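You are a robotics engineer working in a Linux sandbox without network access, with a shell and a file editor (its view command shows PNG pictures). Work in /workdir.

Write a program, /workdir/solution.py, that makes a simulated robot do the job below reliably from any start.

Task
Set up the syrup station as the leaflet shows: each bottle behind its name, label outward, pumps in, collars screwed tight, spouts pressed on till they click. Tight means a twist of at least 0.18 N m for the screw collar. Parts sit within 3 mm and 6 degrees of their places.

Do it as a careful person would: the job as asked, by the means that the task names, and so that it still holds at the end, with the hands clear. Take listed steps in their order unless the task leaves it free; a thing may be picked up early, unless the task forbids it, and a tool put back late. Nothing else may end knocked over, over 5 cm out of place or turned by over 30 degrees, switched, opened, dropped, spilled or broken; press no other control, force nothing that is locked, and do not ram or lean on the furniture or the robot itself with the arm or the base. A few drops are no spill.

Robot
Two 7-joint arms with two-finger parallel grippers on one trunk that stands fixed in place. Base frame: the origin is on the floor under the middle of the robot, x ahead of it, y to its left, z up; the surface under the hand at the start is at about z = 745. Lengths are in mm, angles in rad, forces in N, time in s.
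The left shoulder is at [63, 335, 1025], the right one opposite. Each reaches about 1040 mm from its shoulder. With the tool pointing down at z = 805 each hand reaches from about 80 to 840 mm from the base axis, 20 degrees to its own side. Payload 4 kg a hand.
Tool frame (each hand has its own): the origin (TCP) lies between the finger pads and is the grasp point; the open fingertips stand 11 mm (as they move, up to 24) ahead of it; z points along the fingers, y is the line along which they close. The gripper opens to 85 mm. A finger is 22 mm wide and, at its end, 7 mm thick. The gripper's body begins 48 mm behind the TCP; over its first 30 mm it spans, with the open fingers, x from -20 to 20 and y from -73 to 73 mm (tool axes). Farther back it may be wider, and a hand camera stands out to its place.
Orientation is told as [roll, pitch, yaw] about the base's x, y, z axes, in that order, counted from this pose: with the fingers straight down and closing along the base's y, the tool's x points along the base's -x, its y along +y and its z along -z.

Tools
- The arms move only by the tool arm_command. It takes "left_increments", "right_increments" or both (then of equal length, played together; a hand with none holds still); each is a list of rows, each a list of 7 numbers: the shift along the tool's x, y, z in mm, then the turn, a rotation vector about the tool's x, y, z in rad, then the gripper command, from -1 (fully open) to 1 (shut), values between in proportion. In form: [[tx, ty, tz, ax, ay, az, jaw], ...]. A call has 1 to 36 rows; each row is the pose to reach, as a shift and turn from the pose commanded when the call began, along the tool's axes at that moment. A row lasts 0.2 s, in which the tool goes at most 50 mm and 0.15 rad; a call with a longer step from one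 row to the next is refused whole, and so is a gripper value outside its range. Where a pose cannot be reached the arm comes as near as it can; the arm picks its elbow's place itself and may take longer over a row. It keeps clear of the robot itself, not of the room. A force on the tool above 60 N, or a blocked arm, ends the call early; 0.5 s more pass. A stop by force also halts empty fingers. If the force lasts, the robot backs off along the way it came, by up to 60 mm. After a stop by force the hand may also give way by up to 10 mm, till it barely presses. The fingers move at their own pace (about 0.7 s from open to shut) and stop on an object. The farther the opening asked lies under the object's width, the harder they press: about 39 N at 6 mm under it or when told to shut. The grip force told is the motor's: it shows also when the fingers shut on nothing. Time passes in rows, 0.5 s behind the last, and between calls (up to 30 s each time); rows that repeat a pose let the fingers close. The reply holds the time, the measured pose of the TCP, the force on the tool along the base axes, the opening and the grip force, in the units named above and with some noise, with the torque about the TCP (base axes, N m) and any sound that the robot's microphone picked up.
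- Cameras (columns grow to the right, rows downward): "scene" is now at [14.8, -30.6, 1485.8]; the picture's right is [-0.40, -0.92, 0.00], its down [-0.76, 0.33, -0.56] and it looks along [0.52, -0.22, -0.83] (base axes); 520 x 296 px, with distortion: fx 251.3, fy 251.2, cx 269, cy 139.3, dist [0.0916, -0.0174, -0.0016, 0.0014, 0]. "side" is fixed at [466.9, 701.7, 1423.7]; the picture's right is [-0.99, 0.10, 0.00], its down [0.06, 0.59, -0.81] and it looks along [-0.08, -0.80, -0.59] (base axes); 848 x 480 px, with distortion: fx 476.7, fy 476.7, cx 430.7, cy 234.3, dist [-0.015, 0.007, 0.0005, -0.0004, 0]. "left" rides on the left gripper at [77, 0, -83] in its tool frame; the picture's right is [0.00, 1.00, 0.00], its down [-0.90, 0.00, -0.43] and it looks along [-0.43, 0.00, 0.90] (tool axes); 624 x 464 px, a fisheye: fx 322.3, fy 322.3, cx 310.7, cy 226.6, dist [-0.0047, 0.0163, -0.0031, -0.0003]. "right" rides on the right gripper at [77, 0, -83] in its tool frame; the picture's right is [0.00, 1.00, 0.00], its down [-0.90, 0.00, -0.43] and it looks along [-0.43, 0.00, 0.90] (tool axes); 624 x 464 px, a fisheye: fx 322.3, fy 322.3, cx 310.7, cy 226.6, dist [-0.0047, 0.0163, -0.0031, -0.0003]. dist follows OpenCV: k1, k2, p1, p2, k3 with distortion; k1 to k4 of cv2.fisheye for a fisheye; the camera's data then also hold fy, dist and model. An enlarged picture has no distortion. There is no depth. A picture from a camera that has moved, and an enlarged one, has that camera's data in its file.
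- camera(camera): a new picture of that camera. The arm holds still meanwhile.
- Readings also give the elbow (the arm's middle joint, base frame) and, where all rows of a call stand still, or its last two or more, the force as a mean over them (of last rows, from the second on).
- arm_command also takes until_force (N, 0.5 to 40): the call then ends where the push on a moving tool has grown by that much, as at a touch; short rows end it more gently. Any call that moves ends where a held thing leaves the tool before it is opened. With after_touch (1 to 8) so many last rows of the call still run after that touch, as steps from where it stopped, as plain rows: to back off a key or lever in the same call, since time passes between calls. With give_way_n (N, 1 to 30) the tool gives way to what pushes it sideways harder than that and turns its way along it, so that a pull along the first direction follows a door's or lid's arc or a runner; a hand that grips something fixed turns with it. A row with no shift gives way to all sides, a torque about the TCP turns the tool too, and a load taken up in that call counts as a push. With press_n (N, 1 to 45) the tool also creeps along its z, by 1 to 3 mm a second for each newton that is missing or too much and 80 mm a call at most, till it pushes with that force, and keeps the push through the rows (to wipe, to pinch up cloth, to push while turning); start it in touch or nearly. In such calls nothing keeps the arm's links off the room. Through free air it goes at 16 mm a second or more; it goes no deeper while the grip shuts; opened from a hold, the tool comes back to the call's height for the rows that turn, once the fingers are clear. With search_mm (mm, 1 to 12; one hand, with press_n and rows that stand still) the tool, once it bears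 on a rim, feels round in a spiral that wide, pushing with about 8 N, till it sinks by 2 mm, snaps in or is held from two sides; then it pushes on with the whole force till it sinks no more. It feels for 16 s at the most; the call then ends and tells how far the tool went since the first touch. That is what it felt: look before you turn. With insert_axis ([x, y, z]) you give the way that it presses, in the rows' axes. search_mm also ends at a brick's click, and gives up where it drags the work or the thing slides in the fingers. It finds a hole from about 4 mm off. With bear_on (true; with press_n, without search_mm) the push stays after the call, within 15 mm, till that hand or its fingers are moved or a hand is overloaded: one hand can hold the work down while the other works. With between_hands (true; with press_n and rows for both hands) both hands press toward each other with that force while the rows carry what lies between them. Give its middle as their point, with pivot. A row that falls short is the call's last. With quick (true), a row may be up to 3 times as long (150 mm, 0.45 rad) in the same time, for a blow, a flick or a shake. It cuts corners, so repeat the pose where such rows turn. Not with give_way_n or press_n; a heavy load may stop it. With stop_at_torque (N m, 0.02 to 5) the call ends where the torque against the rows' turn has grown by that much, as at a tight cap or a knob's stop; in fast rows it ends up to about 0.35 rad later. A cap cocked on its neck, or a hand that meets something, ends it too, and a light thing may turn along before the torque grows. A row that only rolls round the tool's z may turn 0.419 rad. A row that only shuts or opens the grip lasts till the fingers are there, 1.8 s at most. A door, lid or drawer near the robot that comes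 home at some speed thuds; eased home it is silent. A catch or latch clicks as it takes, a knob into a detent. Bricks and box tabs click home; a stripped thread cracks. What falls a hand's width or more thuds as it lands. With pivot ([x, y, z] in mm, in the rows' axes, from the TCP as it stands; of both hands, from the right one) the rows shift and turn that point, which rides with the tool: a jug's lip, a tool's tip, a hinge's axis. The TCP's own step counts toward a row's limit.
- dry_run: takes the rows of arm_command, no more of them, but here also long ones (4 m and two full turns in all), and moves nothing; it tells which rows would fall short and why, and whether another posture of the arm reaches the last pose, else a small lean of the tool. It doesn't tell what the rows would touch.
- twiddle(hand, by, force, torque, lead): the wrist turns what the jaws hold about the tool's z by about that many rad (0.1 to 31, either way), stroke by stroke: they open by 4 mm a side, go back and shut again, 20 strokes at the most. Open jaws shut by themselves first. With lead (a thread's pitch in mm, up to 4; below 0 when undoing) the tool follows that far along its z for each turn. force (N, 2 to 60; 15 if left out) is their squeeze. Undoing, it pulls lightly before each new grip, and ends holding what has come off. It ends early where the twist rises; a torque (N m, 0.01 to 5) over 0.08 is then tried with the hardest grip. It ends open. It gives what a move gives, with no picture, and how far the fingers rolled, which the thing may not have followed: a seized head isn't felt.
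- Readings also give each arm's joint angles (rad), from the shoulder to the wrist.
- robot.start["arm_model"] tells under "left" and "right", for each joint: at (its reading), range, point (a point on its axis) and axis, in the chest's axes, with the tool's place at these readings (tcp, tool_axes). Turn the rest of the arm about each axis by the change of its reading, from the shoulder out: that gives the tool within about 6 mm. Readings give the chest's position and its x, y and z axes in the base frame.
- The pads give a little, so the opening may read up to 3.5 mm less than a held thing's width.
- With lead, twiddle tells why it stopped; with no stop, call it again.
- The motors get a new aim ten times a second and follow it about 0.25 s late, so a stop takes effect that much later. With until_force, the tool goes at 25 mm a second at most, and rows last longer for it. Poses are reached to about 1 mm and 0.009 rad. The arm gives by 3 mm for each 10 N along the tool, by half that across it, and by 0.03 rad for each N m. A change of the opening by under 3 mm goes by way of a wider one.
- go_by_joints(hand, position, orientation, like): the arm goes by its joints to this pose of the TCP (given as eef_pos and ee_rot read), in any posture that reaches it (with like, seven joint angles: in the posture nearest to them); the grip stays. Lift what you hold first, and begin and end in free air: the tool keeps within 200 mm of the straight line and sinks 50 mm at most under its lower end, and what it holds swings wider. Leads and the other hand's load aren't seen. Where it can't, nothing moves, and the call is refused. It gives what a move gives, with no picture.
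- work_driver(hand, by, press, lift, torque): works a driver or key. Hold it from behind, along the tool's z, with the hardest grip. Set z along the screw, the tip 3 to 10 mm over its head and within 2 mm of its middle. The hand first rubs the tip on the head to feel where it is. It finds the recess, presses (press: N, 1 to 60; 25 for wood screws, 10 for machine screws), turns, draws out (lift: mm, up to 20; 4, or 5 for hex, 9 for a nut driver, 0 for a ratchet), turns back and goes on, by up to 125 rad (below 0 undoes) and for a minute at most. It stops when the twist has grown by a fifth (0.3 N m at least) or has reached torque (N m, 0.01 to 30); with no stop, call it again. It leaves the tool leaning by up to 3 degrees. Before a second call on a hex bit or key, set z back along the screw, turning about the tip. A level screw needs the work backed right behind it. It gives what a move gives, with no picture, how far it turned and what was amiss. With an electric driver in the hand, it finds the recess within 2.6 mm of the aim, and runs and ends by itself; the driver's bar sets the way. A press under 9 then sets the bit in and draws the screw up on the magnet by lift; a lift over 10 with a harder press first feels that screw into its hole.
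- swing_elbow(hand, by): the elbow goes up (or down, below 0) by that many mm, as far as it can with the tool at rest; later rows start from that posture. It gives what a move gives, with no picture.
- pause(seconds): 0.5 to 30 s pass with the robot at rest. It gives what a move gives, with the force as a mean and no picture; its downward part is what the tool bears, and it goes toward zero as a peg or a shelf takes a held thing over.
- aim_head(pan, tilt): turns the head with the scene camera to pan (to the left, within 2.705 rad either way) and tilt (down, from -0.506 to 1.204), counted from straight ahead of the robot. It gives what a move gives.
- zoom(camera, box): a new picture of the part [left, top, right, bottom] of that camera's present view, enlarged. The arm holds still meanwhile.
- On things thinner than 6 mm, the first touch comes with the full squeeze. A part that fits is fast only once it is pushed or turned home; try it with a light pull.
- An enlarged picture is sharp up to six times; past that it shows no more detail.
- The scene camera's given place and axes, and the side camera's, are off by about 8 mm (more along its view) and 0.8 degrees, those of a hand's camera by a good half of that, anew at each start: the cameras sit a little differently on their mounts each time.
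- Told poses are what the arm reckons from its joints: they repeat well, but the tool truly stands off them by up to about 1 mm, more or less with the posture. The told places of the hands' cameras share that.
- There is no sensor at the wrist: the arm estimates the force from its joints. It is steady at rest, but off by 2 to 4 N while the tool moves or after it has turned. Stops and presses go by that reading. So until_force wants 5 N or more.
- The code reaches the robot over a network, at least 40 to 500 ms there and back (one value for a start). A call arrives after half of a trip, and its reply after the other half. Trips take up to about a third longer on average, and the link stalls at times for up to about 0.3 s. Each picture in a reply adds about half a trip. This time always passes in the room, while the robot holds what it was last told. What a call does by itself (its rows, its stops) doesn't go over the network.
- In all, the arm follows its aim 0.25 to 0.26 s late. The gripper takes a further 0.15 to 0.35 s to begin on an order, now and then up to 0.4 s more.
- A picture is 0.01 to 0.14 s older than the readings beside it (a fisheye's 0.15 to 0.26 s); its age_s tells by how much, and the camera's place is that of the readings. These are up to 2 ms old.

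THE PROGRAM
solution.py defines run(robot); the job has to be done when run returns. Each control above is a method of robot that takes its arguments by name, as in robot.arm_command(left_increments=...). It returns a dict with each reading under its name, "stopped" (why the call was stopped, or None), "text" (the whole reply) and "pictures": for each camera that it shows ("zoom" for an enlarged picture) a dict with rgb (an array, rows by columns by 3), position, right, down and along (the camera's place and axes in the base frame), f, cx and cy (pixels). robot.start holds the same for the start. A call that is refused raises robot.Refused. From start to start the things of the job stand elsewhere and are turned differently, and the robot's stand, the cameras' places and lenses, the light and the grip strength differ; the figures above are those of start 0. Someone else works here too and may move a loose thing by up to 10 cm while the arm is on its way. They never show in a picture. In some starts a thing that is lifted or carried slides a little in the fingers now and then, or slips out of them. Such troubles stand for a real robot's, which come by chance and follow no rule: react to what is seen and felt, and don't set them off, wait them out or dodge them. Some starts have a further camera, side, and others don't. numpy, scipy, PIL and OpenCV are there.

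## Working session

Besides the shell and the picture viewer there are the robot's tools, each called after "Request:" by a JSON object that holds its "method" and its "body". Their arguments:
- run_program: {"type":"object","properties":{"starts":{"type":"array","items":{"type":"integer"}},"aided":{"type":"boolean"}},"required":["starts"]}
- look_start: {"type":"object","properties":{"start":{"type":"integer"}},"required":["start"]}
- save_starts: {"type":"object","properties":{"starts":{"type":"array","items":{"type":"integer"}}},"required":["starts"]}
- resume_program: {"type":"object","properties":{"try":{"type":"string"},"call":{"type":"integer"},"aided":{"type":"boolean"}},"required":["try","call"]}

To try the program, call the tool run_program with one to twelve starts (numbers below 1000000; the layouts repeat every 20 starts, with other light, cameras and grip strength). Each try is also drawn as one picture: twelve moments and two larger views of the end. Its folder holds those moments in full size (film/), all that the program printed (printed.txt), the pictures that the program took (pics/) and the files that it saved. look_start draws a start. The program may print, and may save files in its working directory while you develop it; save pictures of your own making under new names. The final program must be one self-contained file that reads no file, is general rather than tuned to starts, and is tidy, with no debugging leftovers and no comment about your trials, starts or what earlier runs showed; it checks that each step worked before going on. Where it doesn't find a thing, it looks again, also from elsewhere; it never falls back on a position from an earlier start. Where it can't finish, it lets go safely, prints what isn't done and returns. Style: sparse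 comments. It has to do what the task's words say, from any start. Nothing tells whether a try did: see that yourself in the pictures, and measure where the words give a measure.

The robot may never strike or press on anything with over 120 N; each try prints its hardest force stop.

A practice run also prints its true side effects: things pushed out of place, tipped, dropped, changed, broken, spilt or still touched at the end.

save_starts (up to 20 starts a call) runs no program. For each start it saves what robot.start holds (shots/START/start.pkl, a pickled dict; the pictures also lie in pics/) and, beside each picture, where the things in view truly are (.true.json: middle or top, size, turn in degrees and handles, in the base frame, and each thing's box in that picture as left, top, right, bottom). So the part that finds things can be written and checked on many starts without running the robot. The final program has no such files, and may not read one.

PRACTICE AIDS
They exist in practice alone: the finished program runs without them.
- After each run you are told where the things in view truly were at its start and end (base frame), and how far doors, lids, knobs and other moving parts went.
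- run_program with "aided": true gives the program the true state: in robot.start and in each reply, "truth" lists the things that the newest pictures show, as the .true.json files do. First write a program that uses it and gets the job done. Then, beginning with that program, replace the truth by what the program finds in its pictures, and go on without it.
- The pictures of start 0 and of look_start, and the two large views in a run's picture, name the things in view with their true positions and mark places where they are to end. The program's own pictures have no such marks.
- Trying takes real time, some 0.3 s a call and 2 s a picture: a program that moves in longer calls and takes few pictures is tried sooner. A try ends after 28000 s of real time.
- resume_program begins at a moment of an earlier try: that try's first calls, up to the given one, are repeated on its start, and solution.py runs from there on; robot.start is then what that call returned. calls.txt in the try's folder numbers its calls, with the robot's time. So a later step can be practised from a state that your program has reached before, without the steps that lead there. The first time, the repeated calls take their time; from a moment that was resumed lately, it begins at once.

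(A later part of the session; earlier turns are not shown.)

```bash
cd /workdir && cat src/f_job.py src/dev.py
```

```text
TIGHT_TWIST = 0.18
THREAD_PITCH, THREAD_LENGTH = 3.0, 6.5


def around(points, margin):
    return (np.reshape(points, (-1, 1, 3)) + margin * np.vstack([np.eye(3), -np.eye(3)])).reshape(-1, 3)


class Job:
    def __init__(self, robot):
        self.link = Link(robot)
        self.arms = [Arm(self.link, side) for side in ("left", "right")]
        self.arms[1].other, self.arms[0].other = self.arms
        self.arm = self.scene = self.names = None
        self.load = self.hold = self.taken_from = None
        self.last_seen, self.failed_grips, self.tight = {}, [], set()

    # Getting about

    def way(self, arm, start, goal, load=None, hold=None):
        cloud = hand_skin(load.kind.width if load else round(arm.opening), 14)
        if load:
            cloud = np.vstack([cloud, apply(hold, load.kind.skin)])
        if self.scene is None:
            return route(arm, start, goal, cloud, Obstacles([]), TABLE_GUESS, False)
        return route(arm, start, goal, cloud, self.scene.obstacles(load), self.scene.level, load is not None)

    def travel(self, arm, goal):
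        legs = self.way(arm, arm.aim, goal)
        if legs is None:
            raise Setback(f"there is no clear way for the {arm.side} hand")
        arm.move(*legs)
        arm.raise_elbow()

    def park(self, arm):
        self.travel(arm, tool_pose(arm.rest, 1.6))

    def use(self, arm):
        if self.arm not in (None, arm):
            self.park(self.arm)
        self.arm = arm
        if arm.caddy is not None:
            self.scene.rebase(arm.caddy)

    def nearer_arm(self, point):
        ready = [arm for arm in self.arms if arm.caddy is not None]
        return min(ready, key=lambda arm: max(norm((point - arm.shoulder)[:2]), 600) - (arm is self.arm))

    def stand_over(self, target, distance, roll, lean=0.0):
        """Brings the hand's camera to look at a target from above everything; tells whether it could."""
        arm, obstacles = self.arm, self.scene.obstacles()
        bearing = heading(target - arm.shoulder)
        for more, back in itertools.product(np.arange(0, 0.9, 0.05), (0, 25, 50)):
            tilt = (lean + more) * np.array([np.sin(bearing), -np.cos(bearing)])
            pose = arm.viewpoint(target, distance + back, bearing + roll, tilt)
            skin = apply(pose, hand_skin(85, 14))
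            if arm.strain(pose) < 0.8 and skin[:, 2].min() > self.scene.level + 180 and obstacles.gaps(skin).min() > 15:
                self.travel(arm, pose)
                arm.grip(85)
                return True
        return False

    # Looking

    def find_station(self):
        for arm in self.arms:
            self.park(arm)
        for pan, tilt in ((0, 0.95), (-0.3, 0.85), (0.3, 0.85), (0, 1.15), (-0.7, 0.9), (0.7, 0.9), (0, 0.6)):
            self.link.call("aim_head", pan=pan, tilt=tilt)
            view = View(self.link.call("camera", camera="scene")["pictures"]["scene"])
            if found := find_station(view):
                frame = view.box_around(apply(found[0], grid(50, *found[1] / 2 + 90, 0)))
                view = View(self.link.call("zoom", camera="scene", box=frame)["pictures"]["zoom"])
                found = find_station(view) or found
                caddy = spot_caddy(view, found[2])
                if caddy is not None and (names := read_plates(view, caddy)):
                    self.scene, self.names = Scene(*found), names
                    return
        raise Setback("the caddy and its names were not found")

    def calibrate(self, arm):
        """Learns from the caddy how a hand's camera sits, and where the caddy is for that arm."""
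        self.use(arm)
        scene, sightings, whites, wide = self.scene, [], [], []
        stands = ((0.8, 0.5, 300), (2.4, 0.0, 260), (4.0, 0.25, 260), (3.2, 0.1, 280), (1.6, 0.3, 280), (0.8, 0.1, 260))
        for roll, lean, distance in stands:
            if len(sightings) < 3 and self.stand_over(apply(scene.caddy, 36 * UP), distance, roll, lean):
                view = arm.look(around(apply(scene.caddy, CADDY_TOP[0].corners), 32))
                wide.append(arm.look())
                if (seen := spot_caddy(view, scene.caddy)) is not None:
                    sightings.append((matches(CADDY_TOP[:1], seen, view, 1.0), view))
                    metal = apply(seen, list(itertools.product((-33, 0, 33), (-113, -40, 40, 113), [36])))
                    whites.append(unit(np.median(sample(view.rgb, view.project(metal)[None])[0], axis=0)))
        if len(sightings) < 3:
            raise Setback(f"the {arm.side} hand's camera did not find the caddy")
        arm.lens.white = np.mean(whites, axis=0) / np.mean(whites)
        arm.caddy, arm.fix = calibrate(sightings, scene.caddy, arm.mount, 10)
        scene.rebase(arm.caddy)
        for view in wide:
            view.pose, view.white = view.told @ arm.fix, arm.lens.white
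        scene.update(wide, BOTTLES + [PUMP], 0.6)
        arm.caddy, arm.fix = calibrate(sightings, shift(z=self.touch_caddy()) @ arm.caddy, arm.mount, 0.2)
        scene.rebase(arm.caddy)
        self.hunt([PUMP])

    def touch_caddy(self):
        """How much higher than thought the caddy's top is felt."""
        arm, obstacles = self.arm, self.scene.obstacles()
        poses = [self.scene.caddy @ tool_pose([0, y, 36 + finger_reach(0)], yaw)
                 for y in (-40, 40) for yaw in np.radians(range(0, 360, 45))]
        touch = min(poses, key=lambda pose: effort(arm, shift(z=4) @ pose, 0, 20, obstacles)
                    + 0.1 * norm((pose - arm.aim)[:3, 0]) + 0.001 * arm.posture(pose)[0])
        arm.grip(0)
        self.travel(arm, shift(z=20) @ touch)
        arm.feel(shift(z=-8) @ touch, 7, stride=2.0)
        felt = arm.pose[2, 3] - touch[2, 3]
        arm.move(shift(z=30) @ touch)
        if abs(felt) > 6:
            raise Setback("the caddy was not felt where it was seen")
        return felt

    def hunt(self, kinds):
        """Looks over the board, from several sides, till no thing of these kinds is missing."""
        scene = self.scene
        centres = [apply(scene.board, [0, side * 0.62 * scene.half[1], 20]) for side in (-1, 1, 0)]
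        if kinds[0] not in BOTTLES:
            centres[:2] = centres[1::-1]
        centres = [self.last_seen[kind] for kind in kinds if kind in self.last_seen and scene.missing(kind)] + centres
        for centre in centres:
            views = []
            for roll in (2.4, 0.9, 3.9):
                if not any(scene.missing(kind) for kind in kinds):
                    return
                self.use(self.nearer_arm(centre))
                if self.stand_over(centre, 320, roll):
                    views.append(self.arm.look(around(centre, 190)))
                    scene.update(views, KINDS)

    def relocate(self, thing, reach=12):
        """Looks closely at a thing; tells whether it is still there."""
        view = self.arm.look(around(apply(thing.pose, thing.kind.skin), 6 + reach))
        score, pose = fit_near(thing.kind, thing.pose, self.scene.screened([view], thing), reach)
        if score > 0.5:
            thing.label_known &= apart(pose, thing.pose) < 7
            thing.pose = pose
        return score > 0.5

    def lose(self, thing):
        if thing in self.scene.things:
            self.scene.things.remove(thing)
        self.last_seen[thing.kind] = np.r_[thing.pose[:2, 3], self.scene.level + 20]

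    def read_label(self, bottle):
        """Turns a bottle's frame so that x points to its label."""
        unseen = np.ones(4, bool)
        self.use(self.nearer_arm(bottle.mark))
        arm, rolls = self.arm, list(np.arange(0.5, 4.9, 0.4))
        bearing = heading(bottle.mark - arm.shoulder)

        def target(roll):
            return bottle.mark - 65 * np.array([np.cos(bearing + roll), np.sin(bearing + roll), 0])

        def promise(roll):
            eye = apply(arm.viewpoint(target(roll), 220, bearing + roll), arm.mount[:3, 3])
            x, y, _ = unit(eye - bottle.mark) @ bottle.pose[:3, :3]
            return ramp(np.array([x, y, -x, -y]), 0.25, 0.35) @ unseen - 0.1 * abs(roll - arm.posture(arm.aim)[2])

        for _ in range(5):
            roll = max(rolls, key=promise)
            rolls.remove(roll)
            if not self.stand_over(target(roll), 220, roll):
                continue
            view, = self.scene.screened([arm.look(around(apply(bottle.pose, bottle.kind.skin), 20))], bottle)
            score, pose = fit_near(bottle.kind, bottle.pose, [view])
            if score < 0.45 or apart(pose, bottle.pose) > 9:
                break
            bottle.pose = pose
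            amounts = print_on_faces(pose, view)
            unseen &= np.isnan(amounts)
            labelled = np.nan_to_num(amounts) > 0.03
            if labelled.any() or unseen.sum() == 1:
                face = np.nanargmax(amounts) if labelled.any() else unseen.argmax()
                bottle.pose, bottle.label_known = pose @ turn(z=face * PI / 2), True
                return
        self.lose(bottle)
        raise Setback(f"the label of the {bottle.kind.name} was not seen")

    # Handling

    def dislike(self, arm, pick):
        failures = sum(np.exp(-((pick - tool)[:3, :3] ** 2).sum() / 0.3) for tool in self.failed_grips
                       if apart(pick, tool) < 30)
        return 2 * failures + (0.05 * norm((pick - arm.aim)[:3, 0]) if arm is self.arm else 0.5)

    def plan(self, thing, goal):
        options = grasps(self.arms, thing, goal, self.scene.obstacles(thing), self.dislike)
        for arm, hold, goal in itertools.islice(options, 6):
            pick, place = thing.pose @ inverse(hold), goal @ inverse(hold)
            if self.way(arm, pick, shift(z=thing.kind.plunge) @ place, thing, hold):
                return arm, hold, inverse(self.scene.caddy) @ goal
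        return None

    def take(self, thing, arm, hold):
        kind = thing.kind
        self.use(arm)
        arm.grip(min(arm.opening, kind.width + SPARE))
        self.failed_grips.append(thing.pose @ inverse(hold))
        self.travel(arm, thing.pose @ inverse(hold) @ shift(z=-HOVER))
        arm.grip(kind.width + SPARE)
        self.scene.update([arm.look()], KINDS, 0.62)
        if thing not in self.scene.things or not self.relocate(thing):
            self.lose(thing)
            raise Setback(f"the {kind.name} is no longer where it was")
        pick = thing.pose @ inverse(hold)
        if kind in BOTTLES and not thing.label_known:
            raise Setback(f"the {kind.name} has been moved")
        if self.scene.obstacles(thing).gaps(apply(pick, hand_skin(kind.width + SPARE, 8))).min() < 0:
            raise Setback(f"there is no room for the fingers beside the {kind.name}")
        arm.feel(pick, 12)
        if apart(arm.pose, pick) < 3:
            arm.grip(0)
        if arm.opening > 0 or abs(arm.gap - kind.width) > 3:
            self.let_go(kind)
            self.lose(thing)
            raise Setback(f"the fingers did not close on the {kind.name}")
        self.failed_grips.pop()
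        self.load, self.taken_from = thing, thing.pose
        self.hold = inverse(arm.pose) @ thing.pose

    def let_go(self, kind):
        self.arm.grip(min(85, max(kind.width + SPARE, self.arm.gap + 6 * (self.arm.opening == 0))))
        self.load = None
        self.arm.move(self.arm.aim @ shift(z=-HOVER), stride=25)

    def check_load(self):
        """Looks how the load sits in the fingers; tells how far it has slid."""
        arm, kind, before = self.arm, self.load.kind, self.hold
        self.load.pose = arm.pose @ before
        if abs(arm.gap - kind.width) > 3:
            raise Setback(f"the {kind.name} slipped")
        view = arm.look(around(apply(self.load.pose, kind.skin), 12))
        score, self.hold = fit_held(kind, arm.pose, before, view)
        if score < 0.4:
            self.hold = before
            raise Setback(f"the {kind.name} sits badly in the fingers")
        self.load.pose = arm.pose @ self.hold
        return norm(apply(self.hold, kind.skin) - apply(before, kind.skin)).max()

    def carry(self, goal):
        arm = self.arm
        for _ in range(5):
            legs = self.way(arm, arm.aim, goal @ inverse(self.hold), self.load, self.hold)
            for leg in legs or []:
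                arm.move(leg, stride=24)
                if self.check_load() > 4:
                    break
            else:
                if legs:
                    return
                break
        raise Setback(f"the {self.load.kind.name} could not be carried to its place")

    def insert(self, seat, pocket):
        """Lowers the load onto its seat, feeling about for the way in, and lets go."""
        arm, thing, kind = self.arm, self.load, self.load.kind
        base = self.scene.fitted(BOTTLES if kind is PUMP else [PUMP], pocket)
        if base:
            self.relocate(base, 5)
            seat = pose_of([*base.pose[:2, 3], seat[2, 3]], seat[:3, :3])
        step = 2.0 if kind in BOTTLES else 1.3
        tries = [0j] + [step * k * np.exp(2j * PI * n / (5 * k)) for k in (1, 2) for n in range(5 * k)]
        for aside in tries:
            goal = shift(aside.real, aside.imag) @ seat @ inverse(self.hold)
            arm.move(shift(z=arm.aim[2, 3] - goal[2, 3]) @ goal, stride=10)
            heard = len(self.link.heard)
            arm.feel(shift(z=-7) @ goal, 12 if kind is SPOUT else 8)
            high = arm.pose[2, 3] - goal[2, 3]
            if abs(arm.gap - kind.width) > 3:
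                raise Setback(f"the {kind.name} slipped")
            clicked = any("snap" in sound or "click" in sound for sound in self.link.heard[heard:])
            if clicked if kind is SPOUT else high < 3:
                break
            arm.move(shift(z=max(high + 6, 16 * (kind is SPOUT))) @ goal, stride=10)
            self.check_load()
        else:
            raise Setback(f"the {kind.name} did not go into its place")
        thing.pose, thing.pocket = seat, pocket
        self.let_go(kind)

    def put_down(self):
        """Gets rid of a load that could not be fitted."""
        arm, thing = self.arm, self.load
        if arm.gap > 3:
            arm.feel(shift(z=-150) @ arm.aim, 8)
        thing.pose = arm.pose @ self.hold
        self.lose(thing)
        self.let_go(thing.kind)

    def install(self, kind, pockets):
        scene = self.scene
        self.hunt(BOTTLES if kind in BOTTLES else [kind])
        things = sorted(scene.loose(kind), key=lambda t: apart(t.pose, scene.caddy) - 1000 * tilt_of(t.pose))
        for thing, pocket in itertools.product(things, pockets):
            if kind in BOTTLES and not thing.label_known:
                self.read_label(thing)
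            if plan := self.plan(thing, scene.seat(kind, pocket)):
                arm, hold, goal = plan
                self.take(thing, arm, hold)
                self.carry(shift(z=kind.plunge) @ scene.caddy @ goal)
                self.insert(scene.caddy @ goal, pocket)
                if not self.relocate(thing, 5):
                    self.lose(thing)
                    raise Setback(f"the {kind.name} is not seen in its place")
                return
        raise Setback(f"the {kind.name} cannot be reached" if things else f"the {kind.name} was not found")

    # Screwing

    def collar_depth(self, collar):
        """Looks how far a collar is down its thread."""
        views = self.scene.screened([self.arm.look(around(collar.mark, 35))], collar)
        poses = [shift(z=z) @ collar.pose for z in range(-8, 13, 2)]
        found = search(COLLAR.solids, COLLAR.tint, poses, grid(0.7, 4, 4, 0), views, 0.6)
        score, pose = best_fit(COLLAR, COLLAR.solids, found[:3], views, ANYHOW[:3])
        if score < 0.5:
            self.lose(collar)
            raise Setback("the collar is not seen on its bottle")
        collar.pose = pose
        return self.scene.level + COLLAR.seat - pose[2, 3]

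    def twist(self, angle, lead=THREAD_PITCH, step=0.22, **options):
        shares = np.linspace(0, 1, int(abs(angle) / step) + 2)[1:]
        rows = [self.arm.aim @ shift(z=lead * share * angle / (2 * PI)) @ turn(z=share * angle) for share in shares]
        return self.arm.play(rows + rows[-1:], **options)

    def prove_tight(self):
        """Twists on against the stop, opens, and gives the twist that the collar bore."""
        arm = self.arm
        slack = arm.reading("ft_torque")[2]
        for _ in range(6):
            self.twist(0.06)
            if arm.reading("ft_torque")[2] - slack > 2 * TIGHT_TWIST:
                break
        self.link.call("pause", seconds=0.5)
        borne = arm.reading("ft_torque")[2]
        arm.grip(COLLAR.width + SPARE)
        self.link.call("pause", seconds=0.5)
        return borne - arm.reading("ft_torque")[2]

    def screw(self, pocket):
        collar, stroke = self.scene.fitted([COLLAR], pocket), 3.3
        self.use(self.nearer_arm(collar.mark))
        arm = self.arm

        def stance(lift):
            height = lift + 1.5 + finger_reach(COLLAR.width)
            return tool_pose(collar.pose[:3, 3] + height * UP, heading(collar.mark - arm.shoulder) + 0.7 + stroke)

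        arm.grip(COLLAR.width + SPARE)
        self.travel(arm, stance(60))
        depth, twist = self.collar_depth(collar), 0
        arm.feel(stance(0), 12)
        for _ in range(8):
            arm.grip(0)
            if abs(arm.gap - COLLAR.width) > 3:
                break
            lead = THREAD_PITCH * (depth < THREAD_LENGTH + 1)
            if self.twist(stroke, lead, stop_at_torque=0.3):
                twist = self.prove_tight()
                break
            depth += lead * stroke / (2 * PI)
            arm.grip(COLLAR.width + SPARE)
            self.twist(-stroke, 0)
        self.let_go(COLLAR)
        if self.collar_depth(collar) < THREAD_LENGTH - 2 or twist < 1.25 * TIGHT_TWIST:
            raise Setback("the collar is not tight yet")
        self.tight.add(collar)

    # The job

    def steps_left(self):
        """What is still to do, in the leaflet's order, as (words, action)."""
        if self.scene is None:
            return [("set up the whole station", self.find_station)]
        scene = self.scene
        steps = [(f"measure the caddy with the {arm.side} hand", partial(self.calibrate, arm))
                 for arm in self.arms[::-1] if arm.caddy is None]
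        steps += [(f"put in the {self.names[k].name}", partial(self.install, self.names[k], [k]))
                  for k in (2, 1, 0) if not scene.fitted(BOTTLES, k)]
        for kind in (PUMP, COLLAR, SPOUT):
            bare = [k for k in range(3) if not scene.fitted([kind], k)]
            steps += [(f"fit the {kind.name} of the {self.names[k].name}", partial(self.install, kind, bare))
                      for k in bare]
            if kind is COLLAR:
                steps += [(f"tighten the collar of the {self.names[k].name}", partial(self.screw, k))
                          for k in (2, 1, 0) if scene.fitted([COLLAR], k) not in self.tight]
        return steps

    def work(self):
        setbacks = Counter()
        while steps := self.steps_left():
            words, action = steps[0]
            try:
                if self.load:
                    self.put_down()
                if setbacks[words] > 5:
                    return
                action()
            except (Setback, self.link.robot.Refused) as trouble:
                print(f"Could not {words}: {trouble}.")
                setbacks[words] += 1
                if setbacks[words] > 8:
                    return


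def run(robot):
    job = Job(robot)
    job.work()
    job.park(job.arm)
    left = [words for words, _ in job.steps_left()]
    print("Not done: " + "; ".join(left) + "." if left else "The syrup station is set up.")


import os, pickle, time, builtins, traceback
np.set_printoptions(suppress=True, precision=2, linewidth=200)
def log(*a):
    builtins.print(*a, file=open('log.txt', 'a'))
class Tap:
    def __init__(s, robot):
        s._r = robot; s.start = dict(robot.start); s.Refused = robot.Refused; s.n = 0; s.last = robot.start; s.truth = None
        if 'arm_model' not in s.start: s.start['arm_model'] = pickle.load(open('/workdir/shots/0/start.pkl', 'rb'))['arm_model']
        os.makedirs('rec', exist_ok=True); s.tag = ''
    def __getattr__(s, name):
        def f(**k):
            r = getattr(s._r, name)(**k); s.n += 1
            if 'left_eef_pos' in r: s.last = r
            if r.get('pictures'):
                (c, p), = r['pictures'].items()
                s.truth = r.get('truth')
                q = dict(p); q['rgb'] = cv2.imencode('.png', np.asarray(p['rgb'])[:, :, ::-1])[1]
                pickle.dump(dict(pic=q, cam=k['camera'], truth=r.get('truth'), tag=s.tag, state={a: b for a, b in s.last.items() if a.startswith(('left_', 'right_'))}), open('rec/%03d.pkl' % s.n, 'wb'))
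            side = 'left' if 'left_increments' in k or k.get('hand') == 'left' or k.get('camera') == 'left' else 'right'
            extra = [l[:160] for l in r['text'].split('\n') if not l.startswith(('time', 'left_', 'right_', 'chest', 'head', 'pictures', 'left joints', 'right joints', 'taken')) and 'cy of its own' not in l]
            opts = {a: b for a, b in k.items() if not a.endswith('increments')}
            g = lambda n: s.last[side + '_' + n]
            builtins.print(s.n, name, side[0], 't', s.last['time'], opts or '', *(() if name in ('camera', 'zoom', 'dry_run') else ('p', g('eef_pos'), 'r', g('ee_rot'), 'F', g('ft_force'), 'Tz', g('ft_torque')[2], 'gap', g('finger_gap'), g('grip_force'), 'el', g('elbow'), 'q7', g('joint angles')[6])), extra or '', file=open('calls.log', 'a'))
            return r
        return f
TAP = None
def _true(kind, pose):
    if not TAP.truth: return ''
    mid = {'pump': [0, 0, -38], 'collar': [0, 0, 9], 'spout': [15.5, 0, 11]}.get(kind.name, [0, 0, 65])
    T = [t for t in TAP.truth if (t['name'] == 'syrup pump' if kind is PUMP else kind.name[:4] in t['name'])]
    if not T: return ''
    c = apply(pose, mid); t = min(T, key=lambda t: norm(c - t['centre']))
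    return 'err %s yaw %.1f tilt %s' % (np.round(c - t['centre'], 1), np.degrees(wrap(heading(pose[:3, 0]) - np.radians(t['yaw'] - 90))) * bool(kind.symmetry), t['tilt'])
def _short(a):
    if isinstance(a, Thing): return a.kind.name[:4] + str(a.pose[:3, 3].round())
    if isinstance(a, Kind): return a.name[:4]
    if isinstance(a, Arm): return a.side[0]
    if isinstance(a, np.ndarray) and a.shape == (4, 4): return str(a[:3, 3].round(1)) + '/%.0f' % np.degrees(tilt_of(a))
    if isinstance(a, (list, tuple)): return '(' + ' '.join(map(_short, a)) + ')'
    if isinstance(a, (float, np.floating)): return '%.2f' % a
    return str(a)
def _wrap(name):
    f = getattr(Job, name)
    def g(self, *a, **k):
        old, TAP.tag = TAP.tag, name; t = time.process_time(); n = TAP.n
        try: r = f(self, *a, **k)
        except Setback as e: log('#%d-%d t%.0f' % (n, TAP.n, TAP.last['time']), name, _short(a), 'SETBACK', e); raise
        finally: TAP.tag = old
        log('#%d-%d t%.0f' % (n, TAP.n, TAP.last['time']), name, _short(a), '' if r is None else '-> ' + _short(r), 'cpu %.1f' % (time.process_time() - t))
        if name in ('install', 'screw', 'calibrate'): _save(self)
        return r
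    setattr(Job, name, g)
def _save(job):
    sc = job.scene
    pickle.dump(dict(arms=[(a.fix, a.caddy, a.lens.white, a.opening, a.aim) for a in job.arms], arm=job.arms.index(job.arm), names=[KINDS.index(k) for k in job.names],
                     scene=(sc.board, sc.half * 2, sc.caddy), holes=sc.rack_holes, things=[(KINDS.index(t.kind), t.pose, t.pocket, t.label_known, t in job.tight) for t in sc.things], time=TAP.last['time']), open('rec/state_%03d.st' % TAP.n, 'wb'))
def _restore(job, path):
    d = pickle.load(open(path, 'rb'))
    for a, s in zip(job.arms, d['arms']): a.fix, a.caddy, a.lens.white, a.opening, a.aim = s
    job.arm = job.arms[d['arm']]; job.names = [KINDS[k] for k in d['names']]; job.scene = Scene(*d['scene']); job.scene.rack_holes = d['holes']
    for k, p, pk, l, ti in d['things']:
        job.scene.things.append(Thing(KINDS[k], p, pk, l))
        if ti: job.tight.add(job.scene.things[-1])
for _n in 'find_station calibrate touch_caddy hunt read_label plan take carry insert put_down install collar_depth prove_tight screw inspect relay'.split():
    if hasattr(Job, _n): _wrap(_n)
_fit_near, _fit_held, _run, _add = fit_near, fit_held, run, Scene.add
def fit_near(kind, pose, views, *a):
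    s, p = _fit_near(kind, pose, views, *a); log('     near#%d' % TAP.n, kind.name[:4], '%.2f' % s, 'moved', (p - pose)[:3, 3].round(1), _true(kind, p)); return s, p
def fit_held(kind, tool, hold, view):
    s, h = _fit_held(kind, tool, hold, view)
    log('     held#%d' % TAP.n, kind.name[:4], '%.2f' % s, h[:3, 3].round(1), 'd', (h - hold)[:3, 3].round(1), np.degrees(step_of(h @ inverse(hold))[3:]).round(1), _true(kind, tool @ h)); return s, h
def _add2(self, kind, pose):
    r = _add(self, kind, pose)
    if r: log('     found#%d' % TAP.n, kind.name[:4], _short(pose), _true(kind, pose))
    return r
Scene.add = _add2
def run(robot):
    global TAP
    TAP = Tap(robot)
    try: globals().get('dev_run', _run)(TAP)
    except Exception: log(traceback.format_exc()); print('CRASH', traceback.format_exc()[-300:])
    log('END t', TAP.last['time'], 'calls', TAP.n, 'cpu', time.process_time())
def print(*a):
    log('PRINT', *a)
    if not a[0].startswith('Could'): builtins.print(' '.join(a)[:300 if a[0] == 'CRASH' else 70])
```

View /workdir/start0/pics/000_side.png

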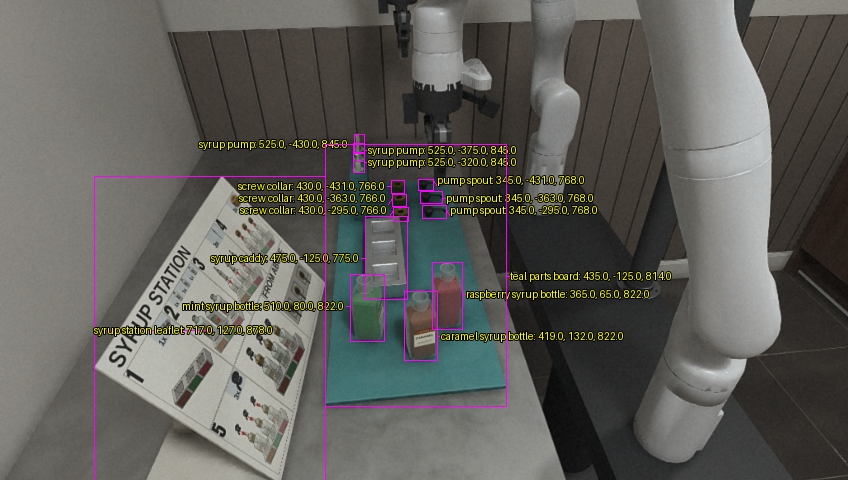

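```bash
cd /workdir; ls runs runs/011* | head -80; cat cl; cat t1.py t2.py dl.py t8.py
```

```text
runs:
002_start1
003_start0
004_start1
005_start14
006_start14
006_start3
007_start14
008_start14
009_start1
009_start15
009_start16
009_start17
009_start19
009_start5
009_start8
009_start9
010_start0
010_start1
010_start16
010_start5
011_start0
011_start16

runs/011_start0:
calls.log
calls.txt
film
film.png
log.txt
pics
printed.txt
rec
solution.py

runs/011_start16:
calls.log
calls.txt
film
film.png
log.txt
pics
printed.txt
rec
solution.py
#!/usr/bin/env python
import sys,re
r,a,b=sys.argv[1],int(sys.argv[2]),int(sys.argv[3])
for l in open(f'/workdir/runs/{r}/calls.log'):
    if a<=int(l.split()[0])<=b and (len(sys.argv)>4 or l.split()[1] not in('zoom','camera')):
        l=l.replace('arm_command ','').replace(', ',' ').replace("'",'').replace('stop_at_torque: ','T').replace('until_force: ','U')
        l=re.sub(r' el \[.*?\]','',l); l=re.sub(r'r \[\S+ \S+ (\S+)\]',r'y\1',l); l=re.sub(r'stopped in row (\d+) \(\w+ hand\)',r'STOP\1',l)
        print(l.strip()[:190])
from dl import *
import time,sys
from core import *
def tool(d):
    s=d['state']; c=d['cam']
    return pose_of(s[c+'_eef_pos'],Rotation.from_euler('xyz',s[c+'_ee_rot']).as_matrix()@DOWNWARD)
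def mkview(d,fix=np.eye(4),white=np.ones(3)):
    return View(d['pic'],fix,[(tool(d),hand_solids(d['state'][d['cam']+'_finger_gap']+4))] if d['cam'] in('left','right') else [],white)
def draw(v,items,im=None,gain=1.5):
    im=np.clip(v.rgb*gain,0,255).astype(np.uint8).copy() if im is None else im
    for solids,pose in items:
        p,n=outline(solids,pose,v)
        for q in v.project(apply(pose,p)): cv2.circle(im,(int(q[0]*16),int(q[1]*16)),10,(255,0,255),-1,cv2.LINE_AA,4)
    return im
RUNS=['009_start%d'%s for s in (1,5,8,9,15,16,17,19)]
if __name__=='__main__':
    FIX={}
    for r in RUNS:
        for cam in ('left','right'):
            D=load(r,'cal',cam); V=[mkview(d) for d in D]
            c=[t for t in D[0]['truth'] if 'caddy' in t['name']][0]['centre']
            true=shift(c[0],c[1],757)@turn(z=PI); t=time.time()
            g=true@shift(9,-8,0)@turn(z=.02); S=[(matches(CADDY_TOP[:1],spot_caddy(v,g),v,1.0),v) for v in V]; cad,fix=calibrate(S,g,inverse(tool(D[0]))@V[0].told,.2)
            res=[np.std(misses(matches(CADDY_TOP[:1],cad,v,1),cad,v)) for v in V]
            pts=np.array([[x,y,36] for x in(-33,0,33) for y in(-113,-40,40,113)])
            w=np.array([np.median(sample(v.rgb,v.project(apply(cad,pts))[None])[0],0) for v in V]); w/=w.mean(1,keepdims=True)
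            print(r,cam[0],step_of(inverse(true)@cad)[[0,1,2,5]]*[1,1,1,57],step_of(fix)*[1,1,1,57,57,57],np.array(res),np.array([support(CADDY_TOP[:1],cad,[v]) for v in V]),w.mean(0),round(time.time()-t,1))
            FIX[r,cam]=(fix,w.mean(0),cad)
    pickle.dump(FIX,open('fix.pkl','wb'))
from t1 import *
FIX=pickle.load(open('fix.pkl','rb'))
FREE=np.diag([5,5,5,.05,.05,.2])
def old(n,cam): return View(pickle.load(open(f'runs/004_start1/{n}.pkl','rb')),FIX['009_start1',cam][0])
def P(x,y,z,yaw): return shift(x,y,z)@turn(z=np.radians(yaw-90))
if __name__=='__main__':
    ims=[]
    for n,p in (('spout',P(455,-382,757,83)@shift(-15.5)),('spout2',P(445,-295,757,-90)@shift(-15.5)),('spout3',P(445,-295,757,-90)@shift(-15.5))):
        v=old(n,'right'); q=refine(SPOUT,p,[v],FREE); print(step_of(inverse(p)@q)); ims.append(draw(v,[(SPOUT,q)],gain=2.5))
    v=old('collar','right'); p=P(530,-363,757,0); q=refine(COLLAR,p,[v],FREE); print(step_of(inverse(p)@q)); ims.append(draw(v,[(COLLAR,q)]))
    for n in ('bottle','bottle3'):
        v=old(n,'left'); p=P(465,65,757,-85); q=refine(BOTTLE,p,[v],FREE/3); print(step_of(inverse(p)@q)); ims.append(draw(v,[(BOTTLE,q),([LIQUID,Solid(square(22,88,5),UP)],q)]))
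    sheet(ims,3,624)
def truepose(t):
    n=t['name']; c=t['centre']; p=P(c[0],c[1],c[2],t['yaw'])
    return p@(shift(-15.5,0,-11) if 'spout' in n else shift(z=-9) if 'collar' in n else shift(z=-65) if 'bottle' in n else shift(z=38))
def view_of(d):
    f,w,c=FIX[d['run'],d['cam']]; return mkview(d,f,w)
def target(d,name):
    return min((truepose(t) for t in d['truth'] if name in t['name']),key=lambda p:norm((p-tool(d))[:2,3]))
def state(run,n=9999):
    f=[f for f in sorted(glob.glob(f'runs/{run}/rec/state_*.st')) if int(f[-6:-3])<=n]
    return pickle.load(open(f[-1],'rb'))
def rec(run,n,st=None):
    d=pickle.load(open(f'runs/{run}/rec/{n:03d}.pkl','rb')); d['pic']['rgb']=cv2.imdecode(d['pic']['rgb'],1)[:,:,::-1].copy()
    a=(st or state(run))['arms'][d['cam']=='right']; return d,mkview(d,a[0],a[2])
import pickle,glob,cv2,numpy as np
np.set_printoptions(suppress=True,precision=2,linewidth=200)
def load(run,tag=None,cam=None):
    out=[]
    for f in sorted(glob.glob(f'/workdir/runs/{run}/rec/*.pkl')):
        d=pickle.load(open(f,'rb'))
        if tag is not None and d['tag']!=tag: continue
        if cam and d['cam']!=cam: continue
        d['pic']['rgb']=cv2.imdecode(d['pic']['rgb'],1)[:,:,::-1].copy(); d['n']=int(f[-7:-4]); d['run']=run
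        out.append(d)
    return out
def sheet(ims,cols,size,name='/workdir/v/m.png',labels=None):
    ims=[cv2.resize(np.ascontiguousarray(np.clip(i,0,255).astype(np.uint8)),(size,int(size*i.shape[0]/i.shape[1])),interpolation=cv2.INTER_AREA) for i in ims]
    ims=[np.dstack([i]*3) if i.ndim==2 else i for i in ims]
    h=max(i.shape[0] for i in ims); W=np.zeros((h*((len(ims)+cols-1)//cols),size*cols,3),np.uint8)
    for k,i in enumerate(ims):
        if labels: cv2.putText(i,str(labels[k]),(2,12),0,.42,(255,255,0),1)
        W[k//cols*h:k//cols*h+i.shape[0],k%cols*size:k%cols*size+size]=i
    cv2.imwrite(name,W[:,:,::-1])
from t2 import *
import json
class FakeArm(Arm):
    def __init__(s,side):
        s.side=side; s.outward=1 if side=='left' else -1; s.shoulder=np.array([63,335.*s.outward,1025]); s.aim=tool_pose([300,390*s.outward,1065],1.6); s.opening=85; s.caddy=None
def world(s):
    T={}
    for f in glob.glob(f'shots/{s}/pics/*.true.json'):
        for t in json.load(open(f))['things']: T[t['name'],tuple(t['centre'])]=t
    T=list(T.values()); c=[t for t in T if 'caddy' in t['name']][0]['centre']
    cad=shift(c[0],c[1],757)@turn(z=PI); J=Job.__new__(Job); J.arms=[FakeArm('left'),FakeArm('right')]; J.arm=J.arms[0]; J.arms[1].other,J.arms[0].other=J.arms; J.arms[0].caddy=J.arms[1].caddy=cad; J.failed_grips=[]
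    J.scene=sc=Scene(cad@shift(40),np.array([300.,700]),cad); sc.rack_holes=[(-50,y) for y in(195,250,305)]
    for k in KINDS:
        for t in T:
            if (k.name[:4] in t['name'] if k is not PUMP else t['name']=='syrup pump'): sc.things.append(Thing(k,truepose(t)))
    return J
if __name__=='__main__':
  for s in map(int,sys.argv[1:]):
    J=world(s); sc=J.scene; out=[]
    for k,p in [(RASPBERRY,2),(MINT,1),(CARAMEL,0)]+[(k,p) for k in(PUMP,COLLAR,SPOUT) for p in range(3)]:
        if not sc.loose(k): continue
        th=min(sc.loose(k),key=lambda t:apart(t.pose,sc.caddy)); t=time.time(); pl=J.plan(th,sc.seat(k,p))
        if pl is None: out.append(k.name[:4]+' NONE %.0fs'%(time.time()-t))
        else:
            a,h,g=pl; J.arm=a; legs=J.way(a,th.pose@inverse(h),shift(z=k.plunge)@sc.caddy@g@inverse(h),th,h)
            out.append('%s %s %.0f° L%d %.0fs'%(k.name[0],a.side[0],np.degrees(slant(th.pose@inverse(h))),len(legs),time.time()-t))
        th.pose=sc.seat(k,p); th.pocket=p
    print(s,' | '.join(out))
```

```bash
cd /workdir && grep -v "^     " runs/011_start16/log.txt | cut -c1-150 | head -120
```

```text
#2-7 t14 find_station ()  cpu 1.8
#16-20 t45 touch_caddy () -> -0.15 cpu 0.3
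#20-23 t51 hunt ((pump))  cpu 2.1
#7-23 t51 calibrate (r)  cpu 6.4
#33-37 t81 touch_caddy () -> -0.84 cpu 0.1
#37-37 t81 hunt ((pump))  cpu 0.0
#23-37 t81 calibrate (l)  cpu 1.7
#37-37 t81 hunt ((mint cara rasp))  cpu 0.0
#37-42 t93 read_label (rasp[516. 265. 756.])  cpu 0.5
#42-42 t93 plan (rasp[516. 265. 756.] [623.6  -5.5 764.2]/0) -> (l [ 0.   0.  90.1]/180 [ 0. 80.  8.]/0) cpu 0.2
#42-48 t106 take (rasp[515. 265. 756.] l [ 0.   0.  90.1]/180)  cpu 0.3
#48-56 t116 carry ([623.6  -5.5 808.2]/0)  cpu 1.6
#56-60 t124 insert ([623.6  -5.5 764.2]/0 2)  cpu 0.0
#37-61 t124 install (rasp (2))  cpu 2.8
#61-61 t124 hunt ((mint cara rasp))  cpu 0.0
#61-68 t137 read_label (mint[659. 279. 756.])  cpu 0.7
#68-68 t137 plan (mint[659. 279. 756.] [624.1  74.5 764.2]/0) -> (l [ 0.   0.  90.1]/180 [0. 0. 8.]/0) cpu 0.1
#68-74 t152 take (mint[660. 280. 756.] l [ 0.   0.  90.1]/180)  cpu 0.3
#74-80 t160 carry ([624.1  74.5 808.2]/0)  cpu 1.1
#80-84 t168 insert ([624.1  74.5 764.2]/0 1)  cpu 0.0
#61-85 t168 install (mint (1))  cpu 2.3
#85-85 t168 hunt ((mint cara rasp))  cpu 0.0
#85-88 t174 read_label (cara[566. 375. 756.])  cpu 0.3
#88-88 t174 plan (cara[566. 375. 756.] [624.7 154.5 764.2]/0) -> (l [ 0.   0.  90.1]/180 [  0. -80.   8.]/0) cpu 0.1
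#88-94 t187 take (cara[566. 375. 756.] l [ 0.   0.  90.1]/180)  cpu 0.3
#94-102 t199 carry ([624.7 154.5 808.2]/0)  cpu 1.5
#102-106 t207 insert ([624.7 154.5 764.2]/0 0)  cpu 0.0
#85-107 t207 install (cara (0))  cpu 2.3
#107-107 t207 hunt ((pump))  cpu 0.0
#107-107 t207 plan (pump[ 673. -121.  882.] [624.7 154.5 894.2]/0) -> (l [-8.1  0.  30.2]/150 [  0. -80. 138.]/0) cpu 0.8
#107-113 t219 take (pump[ 674. -121.  882.] l [-8.1  0.  30.2]/150)  cpu 0.3
#113-121 t230 carry ([ 624.7  154.5 1028.2]/0)  cpu 1.4
#121-126 t243 insert ([624.7 154.5 894.2]/0 0)  cpu 0.1
#107-127 t243 install (pump (0 1 2))  cpu 2.8
#127-127 t243 hunt ((pump))  cpu 0.0
#127-127 t243 plan (pump[ 674. -176.  882.] [624.1  74.5 894.2]/0) -> (r [-5.2  0.  30.3]/160 [  0.   0. 138.]/0) cpu 0.4
#127-134 t260 take (pump[ 675. -176.  884.] r [-5.2  0.  30.3]/160)  cpu 0.3
#134-142 t270 carry ([ 624.6   75.2 1029.7]/0)  cpu 1.3
#142-147 t283 insert ([624.6  75.2 895.7]/0 1)  cpu 0.1
#127-148 t283 install (pump (1 2))  cpu 2.3
#148-148 t283 hunt ((pump))  cpu 0.0
#148-148 t283 plan (pump[ 674. -231.  884.] [624.   -4.7 895.7]/0) -> (r [-2.4  0.  29.5]/170 [ -0.  80. 138.]/0) cpu 0.2
#148-153 t294 take (pump[ 674. -229.  884.] r [-2.4  0.  29.5]/170)  cpu 0.3
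#153-159 t302 carry ([ 624.    -4.7 1029.7]/0)  cpu 1.0
#159-164 t315 insert ([624.   -4.7 895.7]/0 2)  cpu 0.1
#148-165 t315 install (pump (2))  cpu 1.8
#165-165 t315 hunt ((coll))  cpu 0.0
#165-165 t315 plan (coll[580. -94. 758.] [625.3 155.2 889.2]/0) -> (l [ 0.   0.  24.8]/180 [  0.  -80.  131.5]/0) cpu 0.6
#165-172 t335 take (coll[580. -95. 756.] l [ 0.   0.  24.8]/180)  cpu 0.4
#172-180 t348 carry ([624.7 154.5 969.7]/0)  cpu 1.0
#180-197 t371 insert ([624.7 154.5 887.7]/0 0)  cpu 0.9
#165-198 t371 install (coll (0 1 2))  cpu 3.1
#198-198 t371 hunt ((coll))  cpu 0.0
#198-198 t371 plan (coll[ 579. -163.  756.] [624.1  74.5 887.7]/0) -> (l [-2.   0.  26.4]/170 [  0.    0.  131.5]/0) cpu 0.4
#198-203 t383 take (coll[ 579. -163.  756.] l [-2.   0.  26.4]/170)  cpu 0.3
#203-211 t393 carry ([624.1  74.5 969.7]/0)  cpu 1.2
#211-216 t404 insert ([624.1  74.5 887.7]/0 1)  cpu 0.2
#198-217 t404 install (coll (1 2))  cpu 2.1
#217-217 t404 hunt ((coll))  cpu 0.0
#217-217 t404 plan (coll[ 564. -240.  756.] [623.6  -5.5 887.7]/0) -> (r [-2.   0.  26.4]/170 [  0.   80.  131.5]/0) cpu 0.5
#217-226 t425 take (coll[ 566. -241.  758.] r [-2.   0.  26.4]/170) SETBACK the fingers did not close on the collar
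#217-226 t425 install (coll (2)) SETBACK the fingers did not close on the collar
PRINT Could not fit the collar of the raspberry bottle: the fingers did not close on the collar.
#226-229 t431 hunt ((coll))  cpu 0.3
#229-229 t431 plan (coll[ 633. -186.  758.] [624.   -4.7 889.2]/0) -> (r [-7.2  0.  27.3]/150 [ -0.   80.  131.5]/0) cpu 0.4
#229-235 t444 take (coll[ 632. -185.  758.] r [-7.2  0.  27.3]/150)  cpu 0.3
#235-243 t454 carry ([624.   -4.7 971.2]/0)  cpu 1.2
#243-252 t469 insert ([624.   -4.7 889.2]/0 2)  cpu 0.3
#226-253 t469 install (coll (2))  cpu 2.6
#254-255 t472 collar_depth (coll[625.  -6. 888.]) -> 1.06 cpu 0.2
#270-279 t528 prove_tight () -> -0.02 cpu 0.0
#280-281 t530 collar_depth (coll[626.  -5. 883.]) -> 6.09 cpu 0.2
#253-281 t530 screw (2) SETBACK the collar is not tight yet
PRINT Could not tighten the collar of the raspberry bottle: the collar is not tight yet.
#282-283 t533 collar_depth (coll[626.  -6. 883.]) -> 5.82 cpu 0.2
#286-291 t549 prove_tight () -> 0.37 cpu 0.0
#292-293 t550 collar_depth (coll[625.  -5. 882.]) -> 7.17 cpu 0.2
#281-293 t550 screw (2)  cpu 0.5
#295-296 t560 collar_depth (coll[625.  74. 888.]) -> 0.15 cpu 0.2
#311-316 t611 prove_tight () -> 0.27 cpu 0.0
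#317-318 t613 collar_depth (coll[625.  75. 881.]) -> 6.35 cpu 0.2
#293-318 t613 screw (1)  cpu 0.6
#319-320 t620 collar_depth (coll[625. 154. 887.]) -> 0.23 cpu 0.3
#335-339 t669 prove_tight () -> 0.29 cpu 0.0
#340-341 t671 collar_depth (coll[625. 155. 881.]) -> 6.47 cpu 0.2
#318-341 t671 screw (0)  cpu 0.7
#341-341 t671 hunt ((spou))  cpu 0.0
#341-341 t671 plan (spou[530. -77. 756.] [624.7 154.5 926.2]/0) -> (l [ 0.   0.  32.5]/180 [  0. -80. 170.]/0) cpu 0.3
#341-347 t683 take (spou[530. -77. 756.] l [ 0.   0.  32.5]/180)  cpu 0.4
#347-355 t694 carry ([624.7 154.5 964.2]/0)  cpu 1.5
#355-360 t703 insert ([624.7 154.5 926.2]/0 0)  cpu 0.2
#341-361 t703 install (spou (0 1 2))  cpu 2.5
#361-361 t703 hunt ((spou))  cpu 0.0
#361-361 t703 plan (spou[ 510. -163.  756.] [624.1  74.5 926.2]/0) -> (l [ 0.   0.  32.5]/180 [  0.   0. 170.]/0) cpu 0.2
#361-366 t718 take (spou[ 509. -164.  756.] l [ 0.   0.  32.5]/180)  cpu 0.4
#366-374 t729 carry ([624.1  74.5 964.2]/0)  cpu 1.5
#374-379 t738 insert ([624.1  74.5 926.2]/0 1)  cpu 0.2
#361-380 t738 install (spou (1 2))  cpu 2.4
#380-380 t738 hunt ((spou))  cpu 0.0
#380-380 t738 plan (spou[ 509. -231.  756.] [623.6  -5.5 926.2]/0) -> (l [-3.3  0.  34. ]/170 [  0.  80. 170.]/0) cpu 0.1
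#380-385 t749 take (spou[ 509. -231.  756.] l [-3.3  0.  34. ]/170)  cpu 0.3
#385-389 t754 carry ([623.6  -5.5 964.2]/0)  cpu 0.8
#389-394 t764 insert ([623.6  -5.5 926.2]/0 2)  cpu 0.2
#380-395 t764 install (spou (2))  cpu 1.5
PRINT The syrup station is set up.
END t 768.2 calls 396 cpu 42.183114397
```

```bash
cd /workdir && ./cl 011_start16 281 294; for r in runs/01*; do echo $r $(grep -o "arm_command [lr].*gap [0-9.]* [0-9.]*" $r/calls.log | awk '{print $2,$NF}' | sort -k2 -n -r | awk '!s[$1]++'); done; grep -i spou runs/011_start16/log.txt | grep "^    " | cut -c1-150
```

```text
282 r t 533.2  p [625.8 -5.0 967.4] y-1.758 F [0.9 1.4 0.1] Tz 0.22 gap 47.7 0.1 q7 0.599
284 r t 537.1 {U12} p [626.3 -5.7 907.4] y-1.758 F [-1.1 -0.1 -0.3] Tz 0.02 gap 47.7 0.1 q7 0.534
285 r t 539.0  p [625.8 -5.4 907.7] y-1.758 F [-1.3 -0.3 -0.2] Tz -0.05 gap 35.5 27.4 q7 0.532
286 r t 542.5 {T0.3} p [625.1 -4.5 907.3] y2.695 F [-1.9 0.9 0.6] Tz -0.08 gap 35.5 27.4 q7 -1.201 [STOP10: the torque grew by the amount asked; the commanded pose is now the measured one]
287 r t 543.7  p [625.0 -4.0 907.2] y2.653 F [-1.8 0.3 0.0] Tz 0.23 gap 35.5 28.0 q7 -1.243
288 r t 544.8  p [624.7 -4.1 907.0] y2.599 F [-2.0 -0.2 0.1] Tz 0.46 gap 35.5 27.9 q7 -1.293
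289 pause r t 546.0 {seconds: 0.5} p [625.0 -4.0 907.0] y2.595 F [-3.0 -0.8 0.3] Tz 0.35 gap 35.5 27.6 q7 -1.297
290 r t 547.4  p [625.4 -4.2 907.2] y2.586 F [-0.5 -0.3 -0.2] Tz -0.06 gap 48.1 0.1 q7 -1.304
291 pause r t 548.6 {seconds: 0.5} p [625.2 -4.2 907.0] y2.586 F [-0.4 -0.5 -0.5] Tz -0.02 gap 48.1 0.1 q7 -1.304
292 r t 550.5  p [625.5 -4.3 987.1] y2.586 F [0.6 -0.5 -0.2] Tz 0.13 gap 48.1 0.0 q7 -1.239
294 r t 554.9  p [302.4 -392.8 1065.2] y1.607 F [1.4 -1.0 -0.5] Tz -0.19 gap 48.1 0.0 q7 -1.196
runs/010_start0 r 32.0 l 28.8
runs/010_start1 l 29.5 r 27.6
runs/010_start16 l 17.8 r 17.3
runs/010_start5 r 25.3 l 25.1
runs/011_start0 r 39.6 l 38.8
runs/011_start16 l 28.6 r 28.3
     found#23 spou [530.7 -75.8 757.7]/0 err [0.7 1.4 0.7] yaw 1.3 tilt 0
     found#23 spou [ 510.2 -161.8  757.7]/0 err [-0.3  1.4  0.7] yaw -1.0 tilt 0
     found#23 spou [ 509.7 -229.7  757.7]/0 err [-0.8  1.7  0.7] yaw -1.6 tilt 0
     near#345 spou 0.78 moved [-0.4 -0.1  0. ] err [-0.2  0.7 -0.8] yaw 0.3 tilt 0
     held#349 spou 0.82 [ 2.4 -0.1 29.5] d [ 2.7 -0.7 -2.7] [ 0.   1.8 -1.5] err [-1.  -1.6  2. ] yaw 0.8 tilt 0
     held#351 spou 0.79 [ 2.5  0.1 28.9] d [ 0.1  0.2 -0.6] [ 0.  -0.6  0.1] err [-1.2 -2.2  3. ] yaw 0.7 tilt 0
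     held#353 spou 0.82 [ 3.  -0.2 29. ] d [ 0.4 -0.3  0.1] [-0.   0.2 -0.1] err [-2.6 -0.8  2.4] yaw 0.6 tilt 2
     held#355 spou 0.79 [ 2.9  0.2 28.9] d [-0.1  0.5 -0.1] [-0.   0.2 -0. ] err [-2.  -0.5  2.8] yaw 0.8 tilt 2
     near#361 spou 0.73 moved [-0.3 -0.2  0. ] err [-0.   0.3 -0.8] yaw 0.1 tilt 0
     near#364 spou 0.76 moved [-1.3 -1.   0. ] err [-2.  -0.5 -0.8] yaw -0.4 tilt 0
     held#368 spou 0.80 [ 1.7  0.1 29.9] d [ 2.4  0.1 -2.8] [-0.   2.2 -0.6] err [ 0.8 -0.2  1.2] yaw -0.8 tilt 0
     held#370 spou 0.79 [ 1.3  0.2 29.9] d [-0.4  0.1  0.1] [0.  0.4 0. ] err [ 0.1 -0.8  1.2] yaw -0.8 tilt 0
     held#372 spou 0.82 [ 1.4 -0.1 30.6] d [ 0.1 -0.3  0.6] [-0.  -0.6 -0. ] err [0.8 0.  1.1] yaw -0.9 tilt 0
     held#374 spou 0.78 [ 1.5  0.4 30.3] d [ 0.1  0.5 -0.3] [-0.   0.  -0.1] err [ 0.8 -0.5  1.4] yaw -0.7 tilt 0
     near#380 spou 0.79 moved [-0.   0.2  0. ] err [-0.7 -0.3 -0.8] yaw -0.2 tilt 0
     near#383 spou 0.80 moved [-0.9 -0.8  0. ] err [-2.  -0.4 -0.8] yaw -0.0 tilt 0
     held#387 spou 0.74 [-0.4 -0.1 33.5] d [ 0.2  0.6 -1. ] [ 0.2  0.4 -1.1] err [-1.  -0.3 -0.5] yaw 0.1 tilt 0
     held#389 spou 0.74 [-0.4 -0.1 33.4] d [-0.   0.  -0.2] [-0.   0.4  0.1] err [-0.7 -0.5  0.5] yaw 0.4 tilt 0
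     near#395 spou 0.87 moved [ 0.2 -0.1  0. ] err [-1.1 -0.5 -0.8] yaw 0.2 tilt 0
```

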